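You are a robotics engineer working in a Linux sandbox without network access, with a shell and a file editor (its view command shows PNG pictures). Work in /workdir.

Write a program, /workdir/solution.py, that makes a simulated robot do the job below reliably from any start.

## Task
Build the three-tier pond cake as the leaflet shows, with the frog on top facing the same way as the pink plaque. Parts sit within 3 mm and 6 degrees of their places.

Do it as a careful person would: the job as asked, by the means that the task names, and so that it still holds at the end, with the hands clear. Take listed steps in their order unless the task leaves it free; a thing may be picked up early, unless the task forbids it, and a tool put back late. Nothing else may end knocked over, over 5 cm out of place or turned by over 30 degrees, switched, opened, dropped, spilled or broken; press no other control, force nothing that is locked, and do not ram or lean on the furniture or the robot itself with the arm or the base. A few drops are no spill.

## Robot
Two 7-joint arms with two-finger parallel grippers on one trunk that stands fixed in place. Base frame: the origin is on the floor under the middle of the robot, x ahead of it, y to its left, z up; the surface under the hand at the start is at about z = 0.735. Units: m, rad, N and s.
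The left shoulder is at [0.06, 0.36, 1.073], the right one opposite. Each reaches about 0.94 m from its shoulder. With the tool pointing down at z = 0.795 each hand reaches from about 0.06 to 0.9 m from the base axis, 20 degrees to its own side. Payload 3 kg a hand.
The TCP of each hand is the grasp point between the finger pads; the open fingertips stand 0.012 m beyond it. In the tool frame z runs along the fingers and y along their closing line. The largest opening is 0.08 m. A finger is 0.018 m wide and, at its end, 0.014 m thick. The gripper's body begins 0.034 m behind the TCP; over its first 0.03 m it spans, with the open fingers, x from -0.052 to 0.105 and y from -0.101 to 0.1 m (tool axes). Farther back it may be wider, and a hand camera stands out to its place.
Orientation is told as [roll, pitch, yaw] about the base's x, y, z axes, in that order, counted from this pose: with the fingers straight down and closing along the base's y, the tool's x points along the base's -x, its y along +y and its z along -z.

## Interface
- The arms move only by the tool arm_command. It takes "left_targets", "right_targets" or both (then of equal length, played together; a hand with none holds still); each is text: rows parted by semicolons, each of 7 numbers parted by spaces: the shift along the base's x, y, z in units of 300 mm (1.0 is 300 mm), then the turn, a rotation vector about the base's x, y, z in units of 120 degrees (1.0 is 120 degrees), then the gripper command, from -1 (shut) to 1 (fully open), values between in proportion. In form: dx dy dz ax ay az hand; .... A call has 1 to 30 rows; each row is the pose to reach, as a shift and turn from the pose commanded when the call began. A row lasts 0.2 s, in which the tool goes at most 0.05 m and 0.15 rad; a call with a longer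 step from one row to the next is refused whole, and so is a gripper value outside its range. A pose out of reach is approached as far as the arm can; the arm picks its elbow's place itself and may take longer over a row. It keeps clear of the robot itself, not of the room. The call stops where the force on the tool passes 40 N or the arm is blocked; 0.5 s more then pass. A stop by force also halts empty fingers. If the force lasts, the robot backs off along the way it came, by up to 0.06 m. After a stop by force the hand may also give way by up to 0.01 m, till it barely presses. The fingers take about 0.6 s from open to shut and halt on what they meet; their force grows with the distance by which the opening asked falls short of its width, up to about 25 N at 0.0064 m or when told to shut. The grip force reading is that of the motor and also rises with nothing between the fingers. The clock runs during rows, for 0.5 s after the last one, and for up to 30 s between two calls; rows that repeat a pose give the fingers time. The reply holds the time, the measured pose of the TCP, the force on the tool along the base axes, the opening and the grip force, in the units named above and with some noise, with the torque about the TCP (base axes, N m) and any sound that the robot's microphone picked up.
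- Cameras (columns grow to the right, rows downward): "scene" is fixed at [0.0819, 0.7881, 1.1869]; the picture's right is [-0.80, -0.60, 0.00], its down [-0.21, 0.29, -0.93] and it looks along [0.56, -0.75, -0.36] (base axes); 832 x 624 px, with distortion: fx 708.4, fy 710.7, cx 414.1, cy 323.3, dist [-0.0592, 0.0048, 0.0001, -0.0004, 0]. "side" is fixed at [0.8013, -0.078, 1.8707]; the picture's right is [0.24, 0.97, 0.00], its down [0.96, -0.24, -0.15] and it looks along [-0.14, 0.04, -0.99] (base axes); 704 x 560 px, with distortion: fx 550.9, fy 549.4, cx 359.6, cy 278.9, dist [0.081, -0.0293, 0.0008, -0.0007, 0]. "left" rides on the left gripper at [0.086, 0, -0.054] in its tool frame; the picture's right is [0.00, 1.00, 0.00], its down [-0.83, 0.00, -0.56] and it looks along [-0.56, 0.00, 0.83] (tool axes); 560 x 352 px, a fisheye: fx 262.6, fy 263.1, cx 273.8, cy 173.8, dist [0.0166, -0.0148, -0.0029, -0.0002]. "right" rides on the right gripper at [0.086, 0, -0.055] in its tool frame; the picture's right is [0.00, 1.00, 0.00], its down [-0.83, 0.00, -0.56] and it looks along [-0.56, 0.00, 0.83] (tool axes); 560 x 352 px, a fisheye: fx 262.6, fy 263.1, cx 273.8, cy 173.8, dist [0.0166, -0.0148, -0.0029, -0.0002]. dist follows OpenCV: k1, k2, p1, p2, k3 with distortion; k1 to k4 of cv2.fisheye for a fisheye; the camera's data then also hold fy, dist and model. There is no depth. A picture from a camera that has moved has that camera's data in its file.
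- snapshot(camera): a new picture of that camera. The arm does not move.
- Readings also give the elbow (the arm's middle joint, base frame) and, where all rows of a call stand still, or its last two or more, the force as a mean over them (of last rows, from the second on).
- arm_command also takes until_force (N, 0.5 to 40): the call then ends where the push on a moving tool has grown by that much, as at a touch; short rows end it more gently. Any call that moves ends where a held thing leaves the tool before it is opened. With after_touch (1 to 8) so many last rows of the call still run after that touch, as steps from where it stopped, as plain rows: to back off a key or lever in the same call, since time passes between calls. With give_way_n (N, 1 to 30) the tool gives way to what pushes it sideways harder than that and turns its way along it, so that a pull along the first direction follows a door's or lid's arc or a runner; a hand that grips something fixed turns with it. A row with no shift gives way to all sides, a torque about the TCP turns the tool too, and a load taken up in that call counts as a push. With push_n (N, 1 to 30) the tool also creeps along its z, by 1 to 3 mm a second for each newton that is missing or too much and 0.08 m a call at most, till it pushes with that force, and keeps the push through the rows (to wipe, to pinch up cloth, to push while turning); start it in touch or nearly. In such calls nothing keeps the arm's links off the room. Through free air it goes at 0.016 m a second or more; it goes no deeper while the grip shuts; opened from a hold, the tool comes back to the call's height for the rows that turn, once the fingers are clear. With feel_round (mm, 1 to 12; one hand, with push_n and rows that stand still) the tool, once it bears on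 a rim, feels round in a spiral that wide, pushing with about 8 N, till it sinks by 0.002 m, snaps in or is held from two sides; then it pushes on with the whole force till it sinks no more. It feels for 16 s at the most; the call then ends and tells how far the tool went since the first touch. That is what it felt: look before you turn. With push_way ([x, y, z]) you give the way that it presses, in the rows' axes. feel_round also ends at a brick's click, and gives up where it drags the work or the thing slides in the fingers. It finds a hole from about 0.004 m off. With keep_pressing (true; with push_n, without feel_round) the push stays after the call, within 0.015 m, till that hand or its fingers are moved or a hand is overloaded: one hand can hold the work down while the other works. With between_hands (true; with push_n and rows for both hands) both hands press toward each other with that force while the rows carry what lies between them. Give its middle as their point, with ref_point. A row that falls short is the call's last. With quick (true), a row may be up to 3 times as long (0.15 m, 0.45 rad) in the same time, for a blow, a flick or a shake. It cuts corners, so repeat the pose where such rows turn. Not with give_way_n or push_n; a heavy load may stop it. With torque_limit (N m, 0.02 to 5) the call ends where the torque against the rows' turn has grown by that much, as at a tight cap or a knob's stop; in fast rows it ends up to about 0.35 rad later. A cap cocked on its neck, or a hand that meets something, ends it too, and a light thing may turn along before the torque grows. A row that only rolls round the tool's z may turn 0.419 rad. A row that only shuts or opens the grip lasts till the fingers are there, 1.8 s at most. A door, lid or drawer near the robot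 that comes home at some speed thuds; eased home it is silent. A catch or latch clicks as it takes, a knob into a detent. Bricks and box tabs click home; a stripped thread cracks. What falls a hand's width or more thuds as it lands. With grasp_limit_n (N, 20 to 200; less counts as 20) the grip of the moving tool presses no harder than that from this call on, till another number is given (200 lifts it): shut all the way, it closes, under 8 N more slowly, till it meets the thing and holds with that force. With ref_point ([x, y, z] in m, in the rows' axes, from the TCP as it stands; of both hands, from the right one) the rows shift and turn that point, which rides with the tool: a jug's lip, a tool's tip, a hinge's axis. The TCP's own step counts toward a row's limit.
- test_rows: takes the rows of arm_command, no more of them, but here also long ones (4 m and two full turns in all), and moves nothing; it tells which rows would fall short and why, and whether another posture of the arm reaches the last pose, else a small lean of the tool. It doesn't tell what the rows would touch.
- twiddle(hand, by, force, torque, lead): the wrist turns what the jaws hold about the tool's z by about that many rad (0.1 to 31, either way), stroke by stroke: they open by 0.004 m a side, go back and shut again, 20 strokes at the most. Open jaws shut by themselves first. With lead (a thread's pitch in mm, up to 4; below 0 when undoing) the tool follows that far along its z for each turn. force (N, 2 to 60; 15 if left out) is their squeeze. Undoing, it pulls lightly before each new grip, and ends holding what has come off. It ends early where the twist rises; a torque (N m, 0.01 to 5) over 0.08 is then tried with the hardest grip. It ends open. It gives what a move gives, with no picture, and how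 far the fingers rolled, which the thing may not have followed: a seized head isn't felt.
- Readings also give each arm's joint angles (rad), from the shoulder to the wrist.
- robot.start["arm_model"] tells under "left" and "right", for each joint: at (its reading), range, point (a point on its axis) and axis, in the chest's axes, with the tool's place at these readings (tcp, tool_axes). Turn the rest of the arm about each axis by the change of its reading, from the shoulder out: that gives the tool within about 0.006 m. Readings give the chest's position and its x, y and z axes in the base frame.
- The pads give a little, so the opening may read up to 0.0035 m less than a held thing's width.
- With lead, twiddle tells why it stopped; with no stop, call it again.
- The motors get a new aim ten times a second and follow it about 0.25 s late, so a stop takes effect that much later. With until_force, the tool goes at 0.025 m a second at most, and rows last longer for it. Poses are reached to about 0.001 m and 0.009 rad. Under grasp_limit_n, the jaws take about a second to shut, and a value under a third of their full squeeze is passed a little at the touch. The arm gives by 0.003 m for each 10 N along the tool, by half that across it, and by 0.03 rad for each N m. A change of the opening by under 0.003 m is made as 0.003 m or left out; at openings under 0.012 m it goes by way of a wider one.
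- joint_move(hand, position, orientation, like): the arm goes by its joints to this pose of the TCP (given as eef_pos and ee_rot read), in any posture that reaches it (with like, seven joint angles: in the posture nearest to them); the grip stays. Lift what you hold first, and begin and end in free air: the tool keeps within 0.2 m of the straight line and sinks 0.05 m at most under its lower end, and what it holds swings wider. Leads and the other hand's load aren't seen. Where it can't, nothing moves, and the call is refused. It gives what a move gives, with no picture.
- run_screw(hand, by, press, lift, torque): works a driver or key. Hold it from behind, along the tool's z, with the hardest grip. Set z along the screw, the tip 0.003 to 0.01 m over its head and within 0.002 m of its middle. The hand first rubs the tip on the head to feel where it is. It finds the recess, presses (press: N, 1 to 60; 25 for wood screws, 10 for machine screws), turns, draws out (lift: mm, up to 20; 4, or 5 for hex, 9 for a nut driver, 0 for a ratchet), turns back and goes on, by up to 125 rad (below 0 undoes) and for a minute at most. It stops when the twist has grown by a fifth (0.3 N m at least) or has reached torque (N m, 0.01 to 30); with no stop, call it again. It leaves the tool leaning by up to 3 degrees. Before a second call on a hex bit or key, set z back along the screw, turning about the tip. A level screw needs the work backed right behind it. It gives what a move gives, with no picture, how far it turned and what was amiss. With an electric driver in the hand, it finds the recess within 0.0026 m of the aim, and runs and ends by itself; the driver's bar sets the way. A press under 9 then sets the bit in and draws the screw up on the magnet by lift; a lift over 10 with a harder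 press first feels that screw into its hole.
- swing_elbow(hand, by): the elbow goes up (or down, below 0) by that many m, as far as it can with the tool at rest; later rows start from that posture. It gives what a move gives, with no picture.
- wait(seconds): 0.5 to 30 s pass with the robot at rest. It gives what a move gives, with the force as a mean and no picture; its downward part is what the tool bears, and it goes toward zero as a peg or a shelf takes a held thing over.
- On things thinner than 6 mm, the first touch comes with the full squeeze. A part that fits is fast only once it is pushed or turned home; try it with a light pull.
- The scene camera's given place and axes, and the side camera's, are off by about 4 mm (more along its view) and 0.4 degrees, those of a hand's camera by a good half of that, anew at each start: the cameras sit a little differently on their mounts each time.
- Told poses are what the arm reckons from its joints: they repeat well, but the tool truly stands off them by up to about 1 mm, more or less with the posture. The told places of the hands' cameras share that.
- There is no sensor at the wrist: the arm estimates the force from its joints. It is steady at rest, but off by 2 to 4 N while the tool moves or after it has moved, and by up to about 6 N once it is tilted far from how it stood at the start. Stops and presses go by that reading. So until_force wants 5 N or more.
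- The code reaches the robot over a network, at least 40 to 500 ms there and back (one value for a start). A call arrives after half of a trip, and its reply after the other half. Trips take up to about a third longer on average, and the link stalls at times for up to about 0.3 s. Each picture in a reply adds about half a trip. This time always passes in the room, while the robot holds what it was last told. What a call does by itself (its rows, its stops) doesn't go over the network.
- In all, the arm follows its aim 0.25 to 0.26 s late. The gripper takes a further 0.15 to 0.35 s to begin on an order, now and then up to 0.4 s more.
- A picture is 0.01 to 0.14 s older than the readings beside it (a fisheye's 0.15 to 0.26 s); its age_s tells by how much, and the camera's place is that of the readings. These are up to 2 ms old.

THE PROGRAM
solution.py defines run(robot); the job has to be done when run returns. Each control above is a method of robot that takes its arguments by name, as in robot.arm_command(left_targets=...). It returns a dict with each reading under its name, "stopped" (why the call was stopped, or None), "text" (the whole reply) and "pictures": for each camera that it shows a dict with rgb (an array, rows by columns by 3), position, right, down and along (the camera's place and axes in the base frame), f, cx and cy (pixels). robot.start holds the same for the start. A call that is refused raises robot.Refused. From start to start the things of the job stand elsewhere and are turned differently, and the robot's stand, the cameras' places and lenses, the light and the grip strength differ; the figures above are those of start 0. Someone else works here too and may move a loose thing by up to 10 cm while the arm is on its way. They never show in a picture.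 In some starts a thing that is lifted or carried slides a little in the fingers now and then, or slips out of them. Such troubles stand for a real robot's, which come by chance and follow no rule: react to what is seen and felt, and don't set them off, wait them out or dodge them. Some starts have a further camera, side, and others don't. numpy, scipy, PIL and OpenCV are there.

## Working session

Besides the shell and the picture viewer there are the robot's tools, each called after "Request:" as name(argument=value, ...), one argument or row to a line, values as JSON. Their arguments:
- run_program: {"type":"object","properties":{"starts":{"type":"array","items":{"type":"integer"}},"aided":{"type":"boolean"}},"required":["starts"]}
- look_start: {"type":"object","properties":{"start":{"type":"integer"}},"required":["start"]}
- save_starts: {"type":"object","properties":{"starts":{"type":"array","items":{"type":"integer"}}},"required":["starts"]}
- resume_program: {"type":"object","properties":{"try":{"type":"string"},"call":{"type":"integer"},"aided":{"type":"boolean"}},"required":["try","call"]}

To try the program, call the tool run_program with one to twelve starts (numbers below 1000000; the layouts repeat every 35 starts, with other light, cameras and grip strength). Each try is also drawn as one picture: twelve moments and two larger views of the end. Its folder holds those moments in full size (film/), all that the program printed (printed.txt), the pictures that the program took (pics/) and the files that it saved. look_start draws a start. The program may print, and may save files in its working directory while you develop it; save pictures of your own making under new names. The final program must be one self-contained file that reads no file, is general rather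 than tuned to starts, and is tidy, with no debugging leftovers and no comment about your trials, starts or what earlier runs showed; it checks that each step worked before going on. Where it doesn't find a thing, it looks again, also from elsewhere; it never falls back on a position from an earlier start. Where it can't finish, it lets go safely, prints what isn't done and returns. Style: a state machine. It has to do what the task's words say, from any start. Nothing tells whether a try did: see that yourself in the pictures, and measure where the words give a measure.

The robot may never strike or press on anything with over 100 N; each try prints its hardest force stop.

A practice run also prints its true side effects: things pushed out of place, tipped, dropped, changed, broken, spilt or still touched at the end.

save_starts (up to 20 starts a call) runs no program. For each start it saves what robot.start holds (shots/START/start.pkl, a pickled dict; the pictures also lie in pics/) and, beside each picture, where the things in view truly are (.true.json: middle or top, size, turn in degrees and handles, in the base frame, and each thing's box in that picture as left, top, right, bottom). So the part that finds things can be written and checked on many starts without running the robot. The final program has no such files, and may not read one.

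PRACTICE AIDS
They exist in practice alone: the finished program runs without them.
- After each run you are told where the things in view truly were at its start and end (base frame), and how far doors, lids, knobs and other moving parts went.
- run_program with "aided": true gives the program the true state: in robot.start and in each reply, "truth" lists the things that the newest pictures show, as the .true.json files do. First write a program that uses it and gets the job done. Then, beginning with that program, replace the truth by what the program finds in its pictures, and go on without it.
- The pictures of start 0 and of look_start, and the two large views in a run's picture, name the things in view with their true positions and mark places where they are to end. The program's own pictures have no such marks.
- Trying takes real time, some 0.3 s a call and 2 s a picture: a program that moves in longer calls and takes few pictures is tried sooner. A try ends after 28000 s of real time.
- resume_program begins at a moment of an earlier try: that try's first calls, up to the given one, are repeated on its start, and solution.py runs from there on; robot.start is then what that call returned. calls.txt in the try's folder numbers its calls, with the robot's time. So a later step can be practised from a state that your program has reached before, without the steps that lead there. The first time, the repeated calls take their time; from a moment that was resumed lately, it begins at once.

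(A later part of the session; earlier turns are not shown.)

Request:
run_program(
  starts=[17,19,20,21,23,30,31,32],
)

```text
start 17: the program ran to its end; ended at 938 s after 625 calls; force stops 0; side effects: pond yellow1 on the floor; picture: runs/020_start17/film.png
truly, at the start (base frame, m): large show cake middle [0.685, -0.08, 0.771], turned -90.0 degrees; cake pillar middle [0.526, 0.122, 0.765], turned -9.0 degrees; cake pillar middle [0.667, 0.248, 0.765], turned 152.0 degrees; cake pillar middle [0.504, 0.178, 0.765], turned 129.0 degrees; cake pillar middle [0.67, 0.139, 0.765], turned 98.0 degrees; middle cake tier middle [0.828, 0.187, 0.787], turned 59.0 degrees; small cake tier middle [0.924, 0.348, 0.76], turned 13.0 degrees; lily pad middle [0.507, 0.274, 0.742], turned 139.0 degrees; sugar frog middle [0.499, -0.206, 0.754], turned 125.0 degrees; white sugar lily middle [0.51, -0.301, 0.753], turned 129.0 degrees; pink sugar lily middle [0.534, -0.389, 0.755], turned -41.0 degrees; yellow sugar lily middle [0.638, -0.516, 0.755], turned -9.0 degrees; white sugar lily middle [0.544, -0.479, 0.753], turned -97.0 degrees; yellow sugar lily middle [0.507, -0.096, 0.755], turned -42.0 degrees; white sugar lily middle [0.8, -0.304, 0.753], turned -65.0 degrees; pink sugar lily middle [0.769, -0.567, 0.755], turned 93.0 degrees
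truly, at the end (base frame, m): large show cake middle [0.685, -0.08, 0.771], turned -90.0 degrees; cake pillar middle [0.716, -0.049, 0.821], turned -10.0 degrees; cake pillar middle [0.655, -0.11, 0.821], turned 121.0 degrees; cake pillar middle [0.716, -0.11, 0.821], turned 84.0 degrees; cake pillar middle [0.655, -0.05, 0.821], turned 98.0 degrees; middle cake tier middle [0.828, 0.187, 0.787], turned 59.0 degrees; small cake tier middle [0.924, 0.348, 0.76], turned 13.0 degrees; lily pad middle [0.507, 0.274, 0.742], turned 139.0 degrees; sugar frog middle [0.499, -0.206, 0.754], turned 125.0 degrees; white sugar lily middle [0.51, -0.301, 0.753], turned 129.0 degrees; pink sugar lily middle [0.596, -0.08, 0.811], turned -18.0 degrees; yellow sugar lily middle [0.628, -0.148, 0.811], turned -48.0 degrees; white sugar lily middle [0.544, -0.479, 0.753], turned -97.0 degrees; yellow sugar lily middle [0.275, -0.066, 0.014], turned 113.0 degrees; white sugar lily middle [0.8, -0.304, 0.753], turned -65.0 degrees; pink sugar lily middle [0.701, 0.008, 0.811], turned 102.0 degrees
154 DROP pillar share 0.00 from [670.0, 134.0, 764.0]
154 Setback: dropped for practice
158 The pillar is not where it should be.
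329 DROP pink lily share 0.12 from [785.0, -410.0, 811.0]
329 Setback: dropped for practice
333 The pink lily is not where it should be.
355 DROP yellow lily share 0.62 from [573.0, -57.0, 858.0]
355 Setback: dropped for practice
360 The yellow lily is not where it should be.
623 Step 4 can't be done: a part is missing or can't be got at.
623 Not done: yellow lily (step 4), middle tier (step 5), white lily (step 6), white lily (step 6), white lily (step 6), white lily (step 6), small tier (step 7), lily pad (step 8), frog (step 9).
623 calls 626 wall 1307 in calls 1186

start 19: the program ran to its end; ended at 862 s after 592 calls; force stops 0; side effects: pond yellow1 on the floor; picture: runs/020_start19/film.png
truly, at the start (base frame, m): large show cake middle [0.425, -0.083, 0.771], turned -178.0 degrees; cake pillar middle [0.308, 0.197, 0.765], turned -165.0 degrees; cake pillar middle [0.307, 0.136, 0.765], turned -170.0 degrees; cake pillar middle [0.674, 0.031, 0.765], turned -179.0 degrees; cake pillar middle [0.625, -0.104, 0.765], turned -49.0 degrees; middle cake tier middle [0.585, 0.159, 0.787], turned -75.0 degrees; small cake tier middle [0.603, 0.343, 0.76], turned -46.0 degrees; lily pad middle [0.506, 0.298, 0.742], turned 49.0 degrees; sugar frog middle [0.361, -0.355, 0.754], turned 0.0 degrees; white sugar lily middle [0.618, -0.003, 0.753], turned -151.0 degrees; pink sugar lily middle [0.317, -0.258, 0.755], turned 24.0 degrees; yellow sugar lily middle [0.49, -0.59, 0.755], turned -137.0 degrees; white sugar lily middle [0.441, -0.561, 0.753], turned -60.0 degrees; yellow sugar lily middle [0.3, -0.357, 0.755], turned 48.0 degrees; white sugar lily middle [0.29, -0.411, 0.753], turned 122.0 degrees; pink sugar lily middle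 [0.34, -0.497, 0.755], turned 132.0 degrees
truly, at the end (base frame, m): large show cake middle [0.425, -0.083, 0.771], turned -178.0 degrees; cake pillar middle [0.454, -0.051, 0.821], turned 167.0 degrees; cake pillar middle [0.456, -0.112, 0.821], turned 177.0 degrees; cake pillar middle [0.393, -0.054, 0.821], turned 167.0 degrees; cake pillar middle [0.395, -0.115, 0.821], turned -23.0 degrees; middle cake tier middle [0.585, 0.159, 0.787], turned -75.0 degrees; small cake tier middle [0.676, 0.278, 0.76], turned -47.0 degrees; lily pad middle [0.506, 0.298, 0.742], turned 49.0 degrees; sugar frog middle [0.361, -0.355, 0.754], turned 0.0 degrees; white sugar lily middle [0.618, -0.003, 0.753], turned -151.0 degrees; pink sugar lily middle [0.338, -0.102, 0.811], turned -121.0 degrees; yellow sugar lily middle [0.355, -0.029, 0.811], turned -75.0 degrees; white sugar lily middle [0.441, -0.561, 0.753], turned -60.0 degrees; yellow sugar lily middle [0.136, -0.628, 0.02], turned 18.0 degrees; white sugar lily middle [0.29, -0.411, 0.753], turned 122.0 degrees; pink sugar lily middle [0.513, -0.095, 0.811], turned 179.0 degrees
127 DROP pillar share 0.59 from [494.0, -95.0, 864.0]
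127 Setback: dropped for practice
131 The pillar is not where it should be.
312 DROP yellow lily share 0.11 from [340.0, -343.0, 797.0]
312 Setback: dropped for practice
316 The yellow lily is not where it should be.
590 Step 4 can't be done: a part is missing or can't be got at.
590 Not done: yellow lily (step 4), middle tier (step 5), white lily (step 6), white lily (step 6), white lily (step 6), white lily (step 6), small tier (step 7), lily pad (step 8), frog (step 9).
590 calls 593 wall 1256 in calls 1120

start 20: the program ran to its end; ended at 2074 s after 1117 calls; force stops 0; side effects: none; picture: runs/020_start20/film.png
truly, at the start (base frame, m): large show cake middle [0.635, -0.08, 0.771], turned -90.0 degrees; cake pillar middle [0.594, 0.296, 0.765], turned -171.0 degrees; cake pillar middle [0.475, -0.007, 0.765], turned 78.0 degrees; cake pillar middle [0.743, 0.132, 0.765], turned -9.0 degrees; cake pillar middle [0.5, 0.223, 0.765], turned -156.0 degrees; middle cake tier middle [0.631, 0.154, 0.787], turned -104.0 degrees; small cake tier middle [0.788, 0.298, 0.76], turned 60.0 degrees; lily pad middle [0.566, 0.362, 0.742], turned -31.0 degrees; sugar frog middle [0.608, -0.583, 0.754], turned -156.0 degrees; white sugar lily middle [0.428, -0.278, 0.753], turned -179.0 degrees; pink sugar lily middle [0.451, -0.132, 0.755], turned -172.0 degrees; yellow sugar lily middle [0.69, -0.557, 0.755], turned 149.0 degrees; white sugar lily middle [0.439, -0.37, 0.753], turned 56.0 degrees; yellow sugar lily middle [0.448, -0.425, 0.755], turned 142.0 degrees; white sugar lily middle [0.476, -0.477, 0.753], turned 170.0 degrees; pink sugar lily middle [0.75, -0.237, 0.755], turned 10.0 degrees
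truly, at the end (base frame, m): large show cake middle [0.635, -0.08, 0.771], turned -90.0 degrees; cake pillar middle [0.605, -0.05, 0.821], turned 146.0 degrees; cake pillar middle [0.666, -0.111, 0.821], turned 48.0 degrees; cake pillar middle [0.666, -0.05, 0.821], turned -24.0 degrees; cake pillar middle [0.605, -0.111, 0.821], turned -171.0 degrees; middle cake tier middle [0.635, -0.081, 0.894], turned -90.0 degrees; small cake tier middle [0.635, -0.081, 0.957], turned -81.0 degrees; lily pad middle [0.635, -0.082, 0.975], turned -136.0 degrees; sugar frog middle [0.635, -0.082, 0.99], turned -89.0 degrees; white sugar lily middle [0.635, -0.038, 0.9], turned -93.0 degrees; pink sugar lily middle [0.651, 0.008, 0.811], turned -94.0 degrees; yellow sugar lily middle [0.578, -0.012, 0.811], turned -168.0 degrees; white sugar lily middle [0.678, -0.081, 0.9], turned -57.0 degrees; yellow sugar lily middle [0.578, -0.148, 0.811], turned -153.0 degrees; white sugar lily middle [0.592, -0.081, 0.9], turned -167.0 degrees; pink sugar lily middle [0.546, -0.08, 0.811], turned 42.0 degrees
179 DROP bulrush share 0.12 from [707.0, -302.0, 784.0]
179 Setback: dropped for practice
183 The bulrush is not where it should be.
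243 The bulrush is not where it should be.
639 The pink lily is not where it should be.
657 Setback: the right arm did not get there: stopped in row 3 (right hand): the held thing left the tool; the commanded pose is now the measured one
658 The pink lily is not where it should be.
838 The white lily is not where it should be.
878 Setback: the right arm did not get there: stopped (right hand): the held thing left the tool; the commanded pose is now the measured one
880 The white lily is not where it should be.
959 DROP small tier share 0.73 from [703.0, 18.0, 935.0]
959 Setback: dropped for practice
963 The small tier is not where it should be.
1067 DROP frog share 0.45 from [686.0, -354.0, 911.0]
1067 Setback: dropped for practice
1071 The frog is not where it should be.
1116 The pond cake is built.
1116 calls 1118 wall 2780 in calls 2565

start 21: the program ran to its end; ended at 867 s after 594 calls; force stops 0; side effects: none; picture: runs/020_start21/film.png
truly, at the start (base frame, m): large show cake middle [0.585, 0.02, 0.771], turned -90.0 degrees; cake pillar middle [0.417, 0.382, 0.765], turned 41.0 degrees; cake pillar middle [0.545, 0.356, 0.765], turned -65.0 degrees; cake pillar middle [0.382, 0.28, 0.765], turned 130.0 degrees; cake pillar middle [0.411, 0.145, 0.765], turned -111.0 degrees; middle cake tier middle [0.727, 0.246, 0.787], turned -88.0 degrees; small cake tier middle [0.631, 0.441, 0.76], turned 54.0 degrees; lily pad middle [0.361, 0.062, 0.742], turned 133.0 degrees; sugar frog middle [0.7, -0.209, 0.754], turned 120.0 degrees; white sugar lily middle [0.375, -0.203, 0.753], turned 60.0 degrees; pink sugar lily middle [0.426, -0.243, 0.755], turned -161.0 degrees; yellow sugar lily middle [0.693, -0.299, 0.755], turned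 34.0 degrees; white sugar lily middle [0.666, -0.396, 0.753], turned 161.0 degrees; yellow sugar lily middle [0.395, -0.061, 0.755], turned -40.0 degrees; white sugar lily middle [0.387, -0.154, 0.753], turned -84.0 degrees; pink sugar lily middle [0.4, -0.392, 0.755], turned 132.0 degrees
truly, at the end (base frame, m): large show cake middle [0.585, 0.02, 0.771], turned -90.0 degrees; cake pillar middle [0.555, -0.01, 0.821], turned -6.0 degrees; cake pillar middle [0.616, -0.01, 0.821], turned -50.0 degrees; cake pillar middle [0.616, 0.05, 0.821], turned 100.0 degrees; cake pillar middle [0.555, 0.051, 0.821], turned -125.0 degrees; middle cake tier middle [0.586, 0.02, 0.894], turned -90.0 degrees; small cake tier middle [0.585, 0.02, 0.957], turned 9.0 degrees; lily pad middle [0.585, 0.02, 0.975], turned 149.0 degrees; sugar frog middle [0.585, 0.02, 0.99], turned -90.0 degrees; white sugar lily middle [0.543, 0.02, 0.9], turned 42.0 degrees; pink sugar lily middle [0.601, 0.108, 0.811], turned -69.0 degrees; yellow sugar lily middle [0.528, 0.088, 0.811], turned 117.0 degrees; white sugar lily middle [0.586, -0.023, 0.9], turned -108.0 degrees; yellow sugar lily middle [0.528, -0.048, 0.811], turned -48.0 degrees; white sugar lily middle [0.629, 0.02, 0.9], turned -123.0 degrees; pink sugar lily middle [0.6, -0.068, 0.811], turned -3.0 degrees
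106 DROP pillar share 0.16 from [480.0, 327.0, 786.0]
106 Setback: dropped for practice
110 The pillar is not where it should be.
193 DROP bulrush share 0.15 from [660.0, -257.0, 845.0]
193 Setback: dropped for practice
197 The bulrush is not where it should be.
487 The small tier is not where it should be.
504 DROP small tier share 0.13 from [583.0, 379.0, 795.0]
504 Setback: dropped for practice
508 The small tier is not where it should be.
592 The pond cake is built.
592 calls 595 wall 1397 in calls 1261

start 23: the program ran to its end; ended at 1150 s after 702 calls; force stops 0; side effects: none; picture: runs/020_start23/film.png
truly, at the start (base frame, m): large show cake middle [0.635, -0.048, 0.771], turned 179.0 degrees; cake pillar middle [0.666, 0.152, 0.765], turned -152.0 degrees; cake pillar middle [0.698, 0.268, 0.765], turned -156.0 degrees; cake pillar middle [0.6, 0.395, 0.765], turned 48.0 degrees; cake pillar middle [0.434, 0.294, 0.765], turned 69.0 degrees; middle cake tier middle [0.87, 0.186, 0.787], turned -6.0 degrees; small cake tier middle [0.86, 0.419, 0.76], turned -7.0 degrees; lily pad middle [0.596, 0.182, 0.742], turned 106.0 degrees; sugar frog middle [0.473, 0.059, 0.754], turned -93.0 degrees; white sugar lily middle [0.805, 0.079, 0.753], turned 10.0 degrees; pink sugar lily middle [0.441, -0.283, 0.755], turned -89.0 degrees; yellow sugar lily middle [0.512, -0.474, 0.755], turned 40.0 degrees; white sugar lily middle [0.701, -0.481, 0.753], turned -112.0 degrees; yellow sugar lily middle [0.46, -0.345, 0.755], turned 169.0 degrees; white sugar lily middle [0.748, -0.23, 0.753], turned -19.0 degrees; pink sugar lily middle [0.6, -0.519, 0.755], turned -141.0 degrees
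truly, at the end (base frame, m): large show cake middle [0.635, -0.048, 0.771], turned 179.0 degrees; cake pillar middle [0.666, -0.079, 0.821], turned -143.0 degrees; cake pillar middle [0.605, -0.078, 0.821], turned 172.0 degrees; cake pillar middle [0.667, -0.018, 0.821], turned 78.0 degrees; cake pillar middle [0.606, -0.016, 0.821], turned 35.0 degrees; middle cake tier middle [0.636, -0.048, 0.894], turned -1.0 degrees; small cake tier middle [0.636, -0.048, 0.957], turned 6.0 degrees; lily pad middle [0.636, -0.048, 0.975], turned 60.0 degrees; sugar frog middle [0.636, -0.049, 0.99], turned 178.0 degrees; white sugar lily middle [0.593, -0.047, 0.9], turned -5.0 degrees; pink sugar lily middle [0.723, -0.065, 0.811], turned -80.0 degrees; yellow sugar lily middle [0.568, 0.011, 0.811], turned 131.0 degrees; white sugar lily middle [0.635, -0.09, 0.9], turned 99.0 degrees; yellow sugar lily middle [0.705, 0.008, 0.811], turned -64.0 degrees; white sugar lily middle [0.637, -0.004, 0.9], turned 86.0 degrees; pink sugar lily middle [0.547, -0.061, 0.811], turned -64.0 degrees
138 DROP pillar share 0.21 from [677.0, 109.0, 801.0]
138 Setback: dropped for practice
142 The pillar is not where it should be.
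224 DROP bulrush share 0.81 from [651.0, -167.0, 862.0]
224 Setback: dropped for practice
228 The bulrush is not where it should be.
371 DROP yellow lily share 0.00 from [472.0, -338.0, 764.0]
371 Setback: dropped for practice
375 The yellow lily is not where it should be.
517 DROP white lily share 0.41 from [727.0, -270.0, 889.0]
517 Setback: dropped for practice
521 The white lily is not where it should be.
700 The pond cake is built.
700 calls 703 wall 1715 in calls 1563

start 30: the program ran to its end; ended at 1484 s after 919 calls; force stops 0; side effects: none; picture: runs/020_start30/film.png
truly, at the start (base frame, m): large show cake middle [0.685, 0.02, 0.771], turned -90.0 degrees; cake pillar middle [0.677, 0.32, 0.765], turned -53.0 degrees; cake pillar middle [0.517, 0.213, 0.765], turned -138.0 degrees; cake pillar middle [0.915, 0.43, 0.765], turned -132.0 degrees; cake pillar middle [0.88, 0.017, 0.765], turned -28.0 degrees; middle cake tier middle [0.879, 0.268, 0.787], turned -15.0 degrees; small cake tier middle [0.635, 0.429, 0.76], turned -136.0 degrees; lily pad middle [0.706, 0.239, 0.742], turned -108.0 degrees; sugar frog middle [0.486, -0.215, 0.754], turned 175.0 degrees; white sugar lily middle [0.504, -0.067, 0.753], turned 18.0 degrees; pink sugar lily middle [0.541, -0.375, 0.755], turned 46.0 degrees; yellow sugar lily middle [0.509, -0.13, 0.755], turned -21.0 degrees; white sugar lily middle [0.561, -0.237, 0.753], turned -110.0 degrees; yellow sugar lily middle [0.616, -0.408, 0.755], turned -41.0 degrees; white sugar lily middle [0.636, -0.136, 0.746], turned 100.0 degrees; pink sugar lily middle [0.781, -0.432, 0.755], turned -100.0 degrees
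truly, at the end (base frame, m): large show cake middle [0.685, 0.02, 0.771], turned -90.0 degrees; cake pillar middle [0.655, -0.011, 0.821], turned -98.0 degrees; cake pillar middle [0.716, 0.05, 0.821], turned 176.0 degrees; cake pillar middle [0.716, -0.011, 0.821], turned 78.0 degrees; cake pillar middle [0.655, 0.05, 0.821], turned 9.0 degrees; middle cake tier middle [0.686, 0.019, 0.894], turned 180.0 degrees; small cake tier middle [0.686, 0.019, 0.957], turned 149.0 degrees; lily pad middle [0.687, 0.019, 0.975], turned -16.0 degrees; sugar frog middle [0.686, 0.02, 0.99], turned -91.0 degrees; white sugar lily middle [0.686, -0.024, 0.9], turned -49.0 degrees; pink sugar lily middle [0.7, 0.108, 0.811], turned -169.0 degrees; yellow sugar lily middle [0.628, 0.088, 0.811], turned 27.0 degrees; white sugar lily middle [0.643, 0.019, 0.9], turned 103.0 degrees; yellow sugar lily middle [0.628, -0.048, 0.811], turned -78.0 degrees; white sugar lily middle [0.686, 0.062, 0.9], turned -25.0 degrees; pink sugar lily middle [0.596, 0.02, 0.811], turned -16.0 degrees
100 Setback: the left arm did not get there: stopped in row 4 (left hand): the held thing left the tool; the commanded pose is now the measured one
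103 The white lily is not where it should be.
118 Setback: the pillar is not between the fingers
130 Setback: the pillar is not between the fingers
140 Setback: the pillar is not between the fingers
150 Setback: the pillar is not between the fingers
294 DROP bulrush share 0.54 from [766.0, -131.0, 830.0]
294 Setback: dropped for practice
298 The bulrush is not where it should be.
349 Setback: the right arm did not get there: stopped in row 3 (right hand): the held thing left the tool; the commanded pose is now the measured one
350 The bulrush is not where it should be.
408 The bulrush is not where it should be.
508 DROP pink lily share 0.93 from [710.0, -85.0, 872.0]
508 Setback: dropped for practice
512 The pink lily is not where it should be.
533 Setback: the right arm did not get there: stopped in row 4 (right hand): the held thing left the tool; the commanded pose is now the measured one
534 The pink lily is not where it should be.
737 DROP white lily share 0.11 from [571.0, -165.0, 794.0]
737 Setback: dropped for practice
741 The white lily is not where it should be.
852 DROP lily pad share 0.29 from [719.0, 203.0, 879.0]
852 Setback: dropped for practice
856 The lily pad is not where it should be.
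917 The pond cake is built.
917 calls 920 wall 2160 in calls 1957

start 31: the program ran to its end; ended at 1630 s after 984 calls; force stops 0; side effects: none; picture: runs/020_start31/film.png
truly, at the start (base frame, m): large show cake middle [0.574, 0.007, 0.771], turned -87.0 degrees; cake pillar middle [0.611, 0.217, 0.765], turned 89.0 degrees; cake pillar middle [0.62, 0.4, 0.765], turned -73.0 degrees; cake pillar middle [0.542, 0.352, 0.765], turned 142.0 degrees; cake pillar middle [0.524, 0.411, 0.765], turned 124.0 degrees; middle cake tier middle [0.771, 0.251, 0.787], turned -119.0 degrees; small cake tier middle [0.7, 0.414, 0.76], turned 9.0 degrees; lily pad middle [0.409, 0.399, 0.742], turned -82.0 degrees; sugar frog middle [0.399, 0.134, 0.754], turned -8.0 degrees; white sugar lily middle [0.4, -0.065, 0.753], turned 111.0 degrees; pink sugar lily middle [0.396, 0.03, 0.755], turned -176.0 degrees; yellow sugar lily middle [0.746, -0.19, 0.755], turned 134.0 degrees; white sugar lily middle [0.739, -0.353, 0.753], turned 102.0 degrees; yellow sugar lily middle [0.466, -0.207, 0.755], turned -16.0 degrees; white sugar lily middle [0.731, -0.416, 0.753], turned -141.0 degrees; pink sugar lily middle [0.443, -0.282, 0.755], turned 13.0 degrees
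truly, at the end (base frame, m): large show cake middle [0.574, 0.007, 0.771], turned -87.0 degrees; cake pillar middle [0.604, 0.039, 0.821], turned 62.0 degrees; cake pillar middle [0.546, -0.025, 0.821], turned -114.0 degrees; cake pillar middle [0.543, 0.036, 0.821], turned 115.0 degrees; cake pillar middle [0.606, -0.022, 0.821], turned 126.0 degrees; middle cake tier middle [0.575, 0.007, 0.894], turned -87.0 degrees; small cake tier middle [0.575, 0.007, 0.957], turned 147.0 degrees; lily pad middle [0.88, 0.085, 0.742], turned -167.0 degrees; sugar frog middle [0.399, 0.134, 0.754], turned -8.0 degrees; white sugar lily middle [0.577, -0.036, 0.9], turned 135.0 degrees; pink sugar lily middle [0.594, -0.081, 0.811], turned 15.0 degrees; yellow sugar lily middle [0.514, 0.073, 0.811], turned -136.0 degrees; white sugar lily middle [0.533, 0.005, 0.9], turned 104.0 degrees; yellow sugar lily middle [0.52, -0.064, 0.811], turned -1.0 degrees; white sugar lily middle [0.618, 0.009, 0.9], turned 165.0 degrees; pink sugar lily middle [0.586, 0.095, 0.811], turned 90.0 degrees
366 Setback: the left arm did not get there: stopped in row 4 (left hand): the held thing left the tool; the commanded pose is now the measured one
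367 The middle tier is not where it should be.
470 DROP white lily share 0.82 from [592.0, -49.0, 936.0]
470 Setback: dropped for practice
475 The white lily is not where it should be.
528 The white lily is not where it should be.
552 DROP small tier share 0.48 from [683.0, 208.0, 878.0]
552 Setback: dropped for practice
556 The small tier is not where it should be.
592 DROP lily pad share 0.71 from [576.0, 163.0, 990.0]
592 Setback: dropped for practice
597 The lily pad is not where it should be.
667 Setback: the lily pad does not go into its seat
690 The lily pad is not where it should be.
694 Setback: the cake is not where it was
974 Setback: the hand met something on its way down to the lily pad
983 Step 8 can't be done: a part is missing or can't be got at.
983 Not done: lily pad (step 8), frog (step 9).
983 calls 985 wall 2500 in calls 2269

start 32: the program ran to its end; ended at 1029 s after 610 calls; force stops 0; side effects: none; picture: runs/020_start32/film.png
truly, at the start (base frame, m): large show cake middle [0.635, 0.02, 0.771], turned -90.0 degrees; cake pillar middle [0.473, 0.252, 0.765], turned 139.0 degrees; cake pillar middle [0.695, 0.299, 0.765], turned -6.0 degrees; cake pillar middle [0.575, 0.482, 0.765], turned 23.0 degrees; cake pillar middle [0.452, 0.176, 0.765], turned 21.0 degrees; middle cake tier middle [0.837, 0.335, 0.787], turned 115.0 degrees; small cake tier middle [0.683, 0.413, 0.76], turned 111.0 degrees; lily pad middle [0.457, 0.356, 0.742], turned 132.0 degrees; sugar frog middle [0.44, -0.056, 0.754], turned -89.0 degrees; white sugar lily middle [0.712, -0.427, 0.753], turned -72.0 degrees; pink sugar lily middle [0.465, -0.16, 0.755], turned -150.0 degrees; yellow sugar lily middle [0.523, -0.236, 0.755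], turned -128.0 degrees; white sugar lily middle [0.469, -0.273, 0.753], turned -146.0 degrees; yellow sugar lily middle [0.457, 0.112, 0.755], turned -23.0 degrees; white sugar lily middle [0.752, -0.16, 0.753], turned -124.0 degrees; pink sugar lily middle [0.579, -0.452, 0.755], turned -62.0 degrees
truly, at the end (base frame, m): large show cake middle [0.635, 0.02, 0.771], turned -90.0 degrees; cake pillar middle [0.666, -0.01, 0.821], turned -165.0 degrees; cake pillar middle [0.605, 0.05, 0.821], turned -51.0 degrees; cake pillar middle [0.605, -0.01, 0.821], turned 68.0 degrees; cake pillar middle [0.666, 0.051, 0.821], turned 6.0 degrees; middle cake tier middle [0.636, 0.02, 0.894], turned 90.0 degrees; small cake tier middle [0.755, 0.47, 0.76], turned 115.0 degrees; lily pad middle [0.457, 0.356, 0.742], turned 132.0 degrees; sugar frog middle [0.44, -0.056, 0.754], turned -89.0 degrees; white sugar lily middle [0.819, -0.164, 0.746], turned -163.0 degrees; pink sugar lily middle [0.65, 0.108, 0.811], turned -47.0 degrees; yellow sugar lily middle [0.578, -0.048, 0.811], turned -122.0 degrees; white sugar lily middle [0.636, -0.022, 0.9], turned -104.0 degrees; yellow sugar lily middle [0.578, 0.088, 0.811], turned -32.0 degrees; white sugar lily middle [0.636, 0.064, 0.9], turned -32.0 degrees; pink sugar lily middle [0.651, -0.068, 0.811], turned 162.0 degrees
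141 DROP pillar share 0.12 from [508.0, 228.0, 781.0]
141 Setback: dropped for practice
145 The pillar is not where it should be.
351 DROP yellow lily share 0.55 from [568.0, -129.0, 826.0]
351 Setback: dropped for practice
355 The yellow lily is not where it should be.
425 DROP pink lily share 0.49 from [707.0, 84.0, 907.0]
425 Setback: dropped for practice
429 The pink lily is not where it should be.
472 The pink lily is not where it should be.
535 DROP white lily share 0.83 from [679.0, -24.0, 985.0]
535 Setback: dropped for practice
540 The white lily is not where it should be.
609 Step 6 can't be done: a part is missing or can't be got at.
609 Not done: white lily (step 6), small tier (step 7), lily pad (step 8), frog (step 9).
609 calls 611 wall 1498 in calls 1354
```

```bash
cd /workdir; ls; wc -l src/*.py; ls runs | tail -20; cat dev/build.sh; cat dev/tr.sh
```

```text
__pycache__
dev
pics
runs
shots
solution.py
src
start0
   105 src/a_base.py
   122 src/b_view.py
   131 src/c_shape.py
   138 src/d_fit.py
   166 src/e_parts.py
   170 src/f_arm.py
   433 src/g_world.py
   397 src/h_plan.py
   413 src/i_job.py
  2075 total
018_start6
018_start7
018_start8
018_start9
019_start1
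019_start10
019_start16
019_start22
019_start30
019_start4
019_start6
019_start9
020_start17
020_start19
020_start20
020_start21
020_start23
020_start30
020_start31
020_start32
#!/bin/bash
# usage: build.sh [extra files]; writes solution.py = src + extras + recorder
cd /workdir; cat src/*.py "$@" dev/recorder.py > solution.py; python -m py_compile solution.py && wc -l solution.py
#!/bin/bash
# usage: tr.sh run first last  -> the trace between these calls
awk -v a=$2 -v b=$3 '/^\[/{n=substr($1,2)+0} n>=a&&n<=b' /workdir/runs/$1/trace.txt | sed 's/\.0\b//g; s/, / /g; s/ cpu[0-9]*//; s/^ *//; s/ax \[0 0 1\] //; s/ lean 0 spin -\?0//' | cut -c1-${W:-150}
```

```bash
cd /workdir; cat src/i_job.py
```

```text
# ---------------------------------------------------------------- the job

# Where the hands look from at first, and where they look from next if that doesn't show all.
OVERVIEWS = (((0.42, 0.26), (0.42, -0.33)), ((0.56, 0.14), (0.56, -0.22)), ((0.36, 0.14), (0.36, -0.22)))
# The rounds of a search: the rows and columns of its raster over the table, and the distance to look from.
SEARCHES = ((2, 4, 0.27), (6, 12, 0.24), (7, 14, 0.16))
# Where to try again when a pin has met the rim: millimetres along and across the camera's view.
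PECKS = ((0, 0), (0, 0), (-2, 0), (2, 0), (-4, 0), (0, 2), (0, -2), (4, 0), (-2.5, 2.5), (-2.5, -2.5), (2.5, 2.5), (2.5, -2.5))
# The middle tier has four feet, so that its turn (in degrees) is tried as well.
TIER_PECKS = ((0, 0, 0), *((*at, spin) for at in PECKS[1:4] + PECKS[5:7] for spin in (0, -2.5, 2.5)), (0, 0, -5), (0, 0, 5))
# A camera less than this far over a surface does not show the holes in it.
GRAZING = 0.025
MOST_SETBACKS, MOST_PLANS = 25, 120


class Job:
    """The state machine. Each state is a method that returns the next one."""

    def __init__(self, robot):
        self.robot = robot
        self.arms = {hand: Arm(robot, hand) for hand in HANDS}
        self.arm = self.arms["left"]
        self.world = self.move = None
        self.grip = self.firm = None     # a held part's pose in the tool's frame, and the direction in which that is sure
        self.clues = []                  # where parts were last known to be before they went missing
        self.plans = self.setbacks = self.setbacks_in_a_row = self.pecks = 0

    def run(self):
        state = self.orient
        while state:
            try:
                state = state()
            except (Trouble, ValueError, self.robot.Refused) as trouble:
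                print(f"Setback: {trouble}")
                self.setbacks += 1
                self.setbacks_in_a_row += 1
                state = self.recover if self.setbacks <= MOST_SETBACKS + 3 else self.report

    # ---- what the states have in common

    @property
    def planner(self):
        return Planner(self.world, self.arms, 0.6 * self.setbacks_in_a_row, self.setbacks)

    def travel(self, hand, goal, terrain, opening=None):
        """Parks the other arm, then takes this one up, across and down to the goal."""
        if not self.arms[OTHER[hand]].at(PARKED[OTHER[hand]], 0.02, 0.2):
            self._follow_route(OTHER[hand], PARKED[OTHER[hand]], terrain, None)
        self._follow_route(hand, goal, terrain, opening)

    def _follow_route(self, hand, goal, terrain, opening):
        arm = self.arm = self.arms[hand]
        loaded = self.grip is not None and hand == self.move.hand
        load = apply(self.grip, self.move.part.kind.shape.hull) if loaded else np.zeros((0, 3))
        opening = None if loaded else opening
        if not arm.at(goal, 0.01, 0.2):
            start, angles = Space(hand, terrain).route(arm.tool, goal, max(arm.opening, opening or 0), load,
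                                                       low=loaded and self.move.part.kind.topples)
            arm.go(start)
            for leg in zip(angles, angles[1:]):
                arm.swing(*leg)
        if opening and abs(opening - arm.asked) > 1 * MM:
            arm.set_jaws(opening)
        arm.go(goal)

    def look_at(self, point, distance, but=(), **wishes):
        """A list with a new view of the point from about this distance; empty if no camera gets there."""
        terrain = self.world.terrain_unseen(self.carried)
        found = self.planner.viewpoint(point, distance, terrain, self.world.terrain([*but, *self.carried]), **wishes)
        if not found:
            return []
        try:
            self.travel(*found, terrain, WIDE)
        except NoWay:
            return []
        return [self.arm.look()]

    def checked(self, view):
        """The view, provided that it shows the cake where it is known to be."""
        if view.eye[2] > self.world.rim(self.world.seats[0]) + GRAZING and self.world.lacks(view, self.world.cake):
            raise Trouble("the cake is not where it was")
        return view

    @property
    def carried(self):
        return [] if self.grip is None else [self.move.part]

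    def lose(self, part):
        print(f"The {part.kind.name} is not where it should be.")
        self.clues.append(part.middle)
        self.setbacks_in_a_row += 1
        self.world.forget(part)
        return self.survey

    def held(self):
        """The held part, at its present pose."""
        self.move.part.pose = self.arm.tool @ self.grip
        if self.arm.opening < 0.3 * self.move.part.kind.width:
            raise Trouble(f"the {self.move.part.kind.name} has slipped out")
        return self.move.part

    def over_seat(self, height):
        """The tool frame that holds the part's foot so high over the rim of its seat."""
        goal = self.world.in_seat(self.move.seat, self.move.place @ self.grip)
        return shifted(goal @ np.linalg.inv(self.grip), UP * (self.move.part.kind.pin + height))

    # ---- finding things

    def orient(self):
        """Finds the cake, the racks and the leaflet from high up."""
        views = []
        for places in OVERVIEWS:
            for arm, (x, y) in zip(self.arms.values(), places):
                arm.jump(angles_for(arm.hand, frame((x, y, 1.12), tool_axes(0, 0)))[0])
                views.append(arm.look())
            cake = find_cake(views)
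            racks = cake and find_fixture(views, RACKS, cake.pose[:3, 3] + (0, -0.285, 0), [0], 0.05)
            leaflet = racks and find_fixture(views, LEAFLET, racks.pose[:3, 3] + (0.19, 0.03, 0), np.arange(-20, 21, 4) * DEG, 0.05)
            if leaflet:
                self.world = World(cake, racks, leaflet)
                return self.calibrate
        raise Trouble("the cake, the racks and the leaflet are not all in sight")

    def calibrate(self):
        """Looks at the cake from three sides with each hand, which tells how it stands and how the camera sits on the hand."""
        cake = self.world.cake
        for hand, arm in self.arms.items():
            views = [view for yaw in (60, -30, -130)
                     for view in self.look_at(cake.pose[:3, 3] + UP * 0.075, 0.175, hands=[hand], yaw=SIDE[hand] * yaw * DEG)]
            if len(views) > 1:
                cake.pose, mount = calibrate(views, CAKE.shape, turn_cake(views, cake.pose))
            if len(views) < 2 or any(judge([view], CAKE.shape, cake.pose).quality < CAKE.least for view in views):
                self.world = None
                raise Trouble("the close views of the cake don't agree")
            arm.camera = arm.camera @ mount
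        return self.survey

    def survey(self):
        """Looks for the parts that are missing: first where they were last, then ever more closely all over the table."""
        world, views = self.world, []
        clues = [np.r_[clue[:2], world.floor().top(clue)] for clue in self.clues]
        rounds = [(clues, 0.22)] * bool(clues) + [(world.raster(rows, columns), far) for rows, columns, far in SEARCHES]
        for index, (points, distance) in enumerate(rounds):
            if not any(map(world.missing, PARTS)):
                break
            for point in points:
                if not world.clear_views(views, point, 1.2 * distance if len(points) > 10 else 0.8 * distance):
                    views += map(self.checked, self.look_at(point + UP * 0.02, distance))
            if not world.parts:
                world.refit_fixtures(views)
            for examine, kind in itertools.product((self._examine, self._examine_propped)[:index + 1], PARTS):
                for spot in world.spots(views, kind) if world.missing(kind) else ():
                    if world.missing(kind) and not world.taken(spot) and (part := examine(views, kind, spot)):
                        world.parts.append(part)
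        self.clues = []
        return self.plan

    def _examine(self, views, kind, spot):
        """The part at a spot, or None. A doubtful match counts if a close look from another side bears it out."""
        world, first, yaw = self.world, None, None
        for view in world.clear_views(views, spot, kind.sight, kind.grip)[:1]:
            match = world.identify([view], kind, spot)
            if match.quality < 0.55 * kind.least:
                return None
            spot = np.r_[Thing(kind, match.pose).middle[:2], spot[2]]
            match = max(match, world.identify([view], kind, spot), key=lambda match: match.quality)
            first, yaw = Thing(kind, match.pose), yaw_of(view.tool) + np.pi / 2
            if match.quality > 1.25 * kind.least:
                return first
        for view in self.look_at(spot + UP * 0.025, 0.13 if kind.topples else 0.2, yaw=yaw):
            views.append(view)
            match = world.identify([view], kind, spot)
            if match.quality > kind.least:
                second = Thing(kind, match.pose)
                if match.quality > 1.25 * kind.least or first and alike(second, first, 4 * MM, 15 * DEG):
                    return second
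        return None

    def _examine_propped(self, views, kind, spot):
        """The part that leans on something at a spot, or None. It takes views from several sides to tell how it leans."""
        for look in range(3):
            near = self.world.clear_views(views, spot, kind.sight, kind.grip)[:3]
            if near:
                match = self.world.identify(near, kind, spot, propped=True)
                if match.quality < 0.55 * kind.least:
                    break
                if look and len(near) > 1 and match.quality > kind.least:
                    return Thing(kind, match.pose)
                spot = np.r_[Thing(kind, match.pose).middle[:2], spot[2]]
            if look < 2:
                views += self.look_at(spot + UP * 0.025, 0.13 if kind.topples else 0.2, yaw=yaw_of(self.arm.tool) + np.pi / 2)
        return None

    # ---- moving one part

    def plan(self):
        seats = self.world.open_seats()
        self.plans += 1
        if not seats:
            return self.inspect if self.setbacks_in_a_row < 2 else self.finish
        planner = self.planner
        self.move = planner.rescue() or planner.next_move(seats) if self.plans < MOST_PLANS else None
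        if not self.move:
            print(f"Step {seats[0].step} can't be done: a part is missing or can't be got at.")
            return self.finish
        return self.approach

    def approach(self):
        """Goes over the part and sees that it and its neighbours still lie as planned."""
        world, move, part = self.world, self.move, self.move.part
        self.travel(move.hand, shifted(move.pick, UP * HOVER), world.terrain(), move.opening)
        view, planned = self.checked(self.arm.look()), Thing(part.kind, part.pose)
        for other in () if self.setbacks_in_a_row else world.parts:
            if other not in [part] + world.seated() and gap(other.middle, part.middle) < 0.13 and world.lacks(view, other):
                return self.lose(other)
        views = [view] if world.shows(view, part) else self.look_at(part.middle, 0.15, but=[part])
        match = views and world.find_again(views[0], part)
        if not match or match.quality < 0.8 * part.kind.least:
            return self.lose(part)
        part.pose = match.pose
        if not alike(part, planned, 5 * MM, 10 * DEG):
            return self.plan
        move.pick = follow(move.pick, planned, part)
        return self.grasp

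    def grasp(self):
        """Lowers the open jaws round the part, looks once more and shuts them."""
        world, arm, move, part = self.world, self.arms[self.move.hand], self.move, self.move.part
        self.travel(move.hand, shifted(move.pick, UP * HOVER), world.terrain(), move.opening)
        if not arm.feel_to(move.pick, 9, 5 * MM):
            raise Trouble(f"the hand met something on its way down to the {part.kind.name}")
        arm.settle(move.pick)
        view = arm.look()
        if world.shows(view, part):
            match = world.confirm(view, part, 4 * MM)
            seen = Thing(part.kind, match.pose)
            if match.quality < 0.6 * part.kind.least or not alike(seen, part, 6 * MM, 15 * DEG):
                raise Trouble(f"the {part.kind.name} is not between the fingers")
            if not alike(seen, part, 2.5 * MM, 6 * DEG):
                arm.settle(follow(move.pick, part, seen))
                part.pose = seen.pose
        arm.set_jaws(0)
        if arm.opening < 0.3 * part.kind.width or move.seat and abs(arm.opening - part.kind.width) > 6 * MM:
            raise Trouble(f"the jaws did not shut rightly on the {part.kind.name}")
        self.grip, self.firm = np.linalg.inv(arm.tool) @ part.pose, arm.tool[2, :3]
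        if move.seat:
            self.grip = centred(self.grip, part.kind)
        return self.carry

    def carry(self):
        """Takes the part over its place: higher than all that sits on the cake, with the camera looking down on the seat."""
        world, move = self.world, self.move
        terrain, goal = world.terrain(but=[move.part]), shifted(move.place, UP * 0.02)
        if move.seat:
            rim, eye = world.rim(move.seat), apply(self.over_seat(0), CAMERA[None])[0, 2]
            tallest = terrain.top(world.cake.middle, 0.1) if move.seat.step else rim
            goal = self.over_seat(max(0.022, tallest + 0.01 - rim, rim + 2 * GRAZING - eye))
        self.travel(move.hand, goal, terrain)
        self.held()
        self.pecks = 0
        return self.align if move.seat else self.put_down

    def align(self):
        """Measures the part and its seat in one picture and brings the one just over the other."""
        world, arm, move = self.world, self.arm, self.move
        for _ in range(4):
            view, part = arm.look(), self.held()
            match = find_in_hand(view, part, arm.tool[:3, :3] @ self.firm, world.things(but=[part]))
            if match.quality > 0.5 * part.kind.least:
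                part.pose, self.grip = match.pose, np.linalg.inv(arm.tool) @ match.pose
            if view.eye[2] > world.rim(move.seat) + GRAZING and not world.refit(view, world.carrier(move.seat)):
                raise Trouble(f"the {move.seat.carrier.name} is not where it should be")
            goal = self.over_seat(4 * MM)
            if not Space(move.hand, world.terrain(but=[part])).hand_clear(self.over_seat(-part.kind.pin / 2)[None], move.opening)[0]:
                raise Trouble(f"the {part.kind.name} is held so that the hand would hit the cake")
            if arm.at(goal, 1.5 * MM, 0.03):
                break
            arm.go(at_height(goal, max(goal[2, 3], arm.tool[2, 3] - 0.003)))
            arm.go(at_height(goal, min(goal[2, 3] + 0.02, arm.tool[2, 3])))
            arm.settle(goal)
        return self.insert

    def insert(self):
        """Lowers the part by feel. On the rim it lifts it again, for another look or a try close by."""
        arm, move, pin = self.arm, self.move, self.move.part.kind.pin
        pecks = TIER_PECKS if move.part.kind is MIDDLE_TIER else [(*at, 0) for at in PECKS]
        (along, across, spin), seat = pecks[self.pecks], self.world.seat_pose(move.seat)[:3, 3]
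        aside = (along * np.cross(arm.tool[:3, 1], UP) + across * arm.tool[:3, 1]) * MM
        nudge = standing(*seat + aside, spin * DEG) @ frame(-seat)
        arm.settle(nudge @ self.over_seat(3 * MM))
        for _ in range(2):
            arm.feel_to(nudge @ self.over_seat(-pin - 1.5 * MM), 6, 2 * MM)
            left = self.held().pose[2, 3] - seat[2]
            if not 1.5 * MM < left < pin - 2 * MM:
                break
        if left < pin / 2:
            return self.release
        self.pecks += 1
        if abs(left - pin) > 2 * MM:
            self.grip = np.linalg.inv(arm.tool) @ shifted(move.part.pose, UP * (pin - left))
            self.firm = arm.tool[2, :3]
        arm.go(shifted(arm.tool, UP * 5 * MM))
        if self.pecks == len(pecks):
            raise Trouble(f"the {move.part.kind.name} does not go into its seat")
        return self.align if self.pecks % 7 == 1 else self.insert

    def put_down(self):
        self.arm.feel_to(self.move.place, 6, 3 * MM)
        return self.release

    def release(self):
        arm, move, part = self.arm, self.move, self.held()
        arm.set_jaws(move.opening)
        self.grip = None
        part.pose = self.world.in_seat(move.seat, part.pose) if move.seat else at_rest(part).pose
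        arm.go(shifted(arm.tool, UP * HOVER), 0.015)
        if move.seat and move.seat.step:
            return self.verify
        part.set_downs += 1
        return self.plan

    def verify(self):
        """Sees that the part has stayed in its seat."""
        world, seat, part = self.world, self.move.seat, self.move.part
        match = self._seen_seated(self.arm.look(), seat, part)
        if not match or not alike(Thing(part.kind, match.pose), part, SEATED_SHIFT, SEATED_TURN):
            for view in self.look_at(part.middle, 0.15, but=[part], yaw=yaw_of(self.arm.tool) + np.pi / 2):
                match = self._seen_seated(view, seat, part)
        if not match:
            return self.lose(part)
        part.pose = match.pose
        world.open_seats()
        if seat.part is not part:
            raise Trouble(f"the {part.kind.name} does not sit right")
        self.setbacks_in_a_row = 0
        return self.plan

    def _seen_seated(self, view, seat, part):
        world = self.world
        if self.checked(view).eye[2] > world.rim(seat) + GRAZING:
            world.refit(view, world.carrier(seat))
        part.pose = world.in_seat(seat, part.pose)
        match = world.confirm(view, part, 4 * MM)
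        return match if match.quality > 0.7 * part.kind.least and match.shown > 0.2 else None

    # ---- trouble, and the end

    def recover(self):
        """Lifts the hand clear, with the part if it still holds that."""
        arm = self.arm
        arm.rest()
        if not self.world:
            return self.orient
        if self.carried and arm.opening < 0.3 * self.move.part.kind.width:
            self.move.part.pose, self.grip = arm.tool @ self.grip, None
            self.lose(self.move.part)
        if not self.carried and arm.asked == 0:
            arm.set_jaws(self.move.opening)
        arm.go(at_height(arm.tool, max(arm.tool[2, 3], min(arm.tool[2, 3] + 0.06, 1.05))), 0.02)
        return self.relocate

    def relocate(self):
        """Sees from above where the cake stands now."""
        world, cake = self.world, self.world.cake
        if self.setbacks >= MOST_SETBACKS:
            return self.replan if self.carried else self.finish
        views, tilts = [], [tilt_of(self.arm.tool)] if any(not part.kind.topples for part in self.carried) else VIEW_TILTS
        for yaw in (yaw_of(self.arm.tool) + np.pi, yaw_of(self.arm.tool) + np.pi / 2):
            views += self.look_at(cake.middle + UP * 0.1, 0.3, but=world.seated(), hands=[self.arm.hand], yaw=yaw, tilts=tilts)
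            if self.carried:
                self.held()
            if not views or world.refit(views[0], cake) and not world.lacks(views[0], cake):
                break
        else:
            if not world.find_cake_again(views):
                raise Trouble("the cake is not in sight")
        return self.replan if self.carried else self.survey

    def replan(self):
        """Finds another end for the move: once more the same seat, else a hole of the racks, the table or what lies below."""
        world, arm, move, part = self.world, self.arm, self.move, self.held()
        seats = [move.seat] * (bool(move.seat) and move.changes < 1) + world.free_holes(part.kind) * (move.changes < 2)
        self.move = self.planner.onward(move, arm.tool, seats) if move.changes < 5 else None
        if self.move:
            return self.carry
        self.move = replace(move, place=at_height(arm.tool, TABLE_Z + 0.014), seat=None)
        return self.put_down

    def inspect(self):
        """Looks the cake over from two sides, and closely at each part that seems to be gone."""
        world = self.world
        views = [view for hand in HANDS for view in self.look_at(
            world.cake.pose[:3, 3] + UP * 0.17, 0.2, but=world.seated(), hands=[hand], yaw=-SIDE[hand] * 90 * DEG)]
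        for part in world.seated():
            if any(world.lacks(view, part) for view in views):
                if any(world.lacks(view, part) for view in self.look_at(part.middle, 0.15, but=[part])):
                    return self.lose(part)
        return self.finish

    def finish(self):
        if self.world:
            self.travel(self.arm.hand, PARKED[self.arm.hand], self.world.terrain_unseen())
        return self.report

    def report(self):
        empty = [f"{seat.kind.name} (step {seat.step})" for seat in self.world.seats if not seat.part] if self.world else ["all"]
        print("Not done: " + ", ".join(empty) + "." if empty else "The pond cake is built.")


def run(robot):
    Job(robot).run()
```

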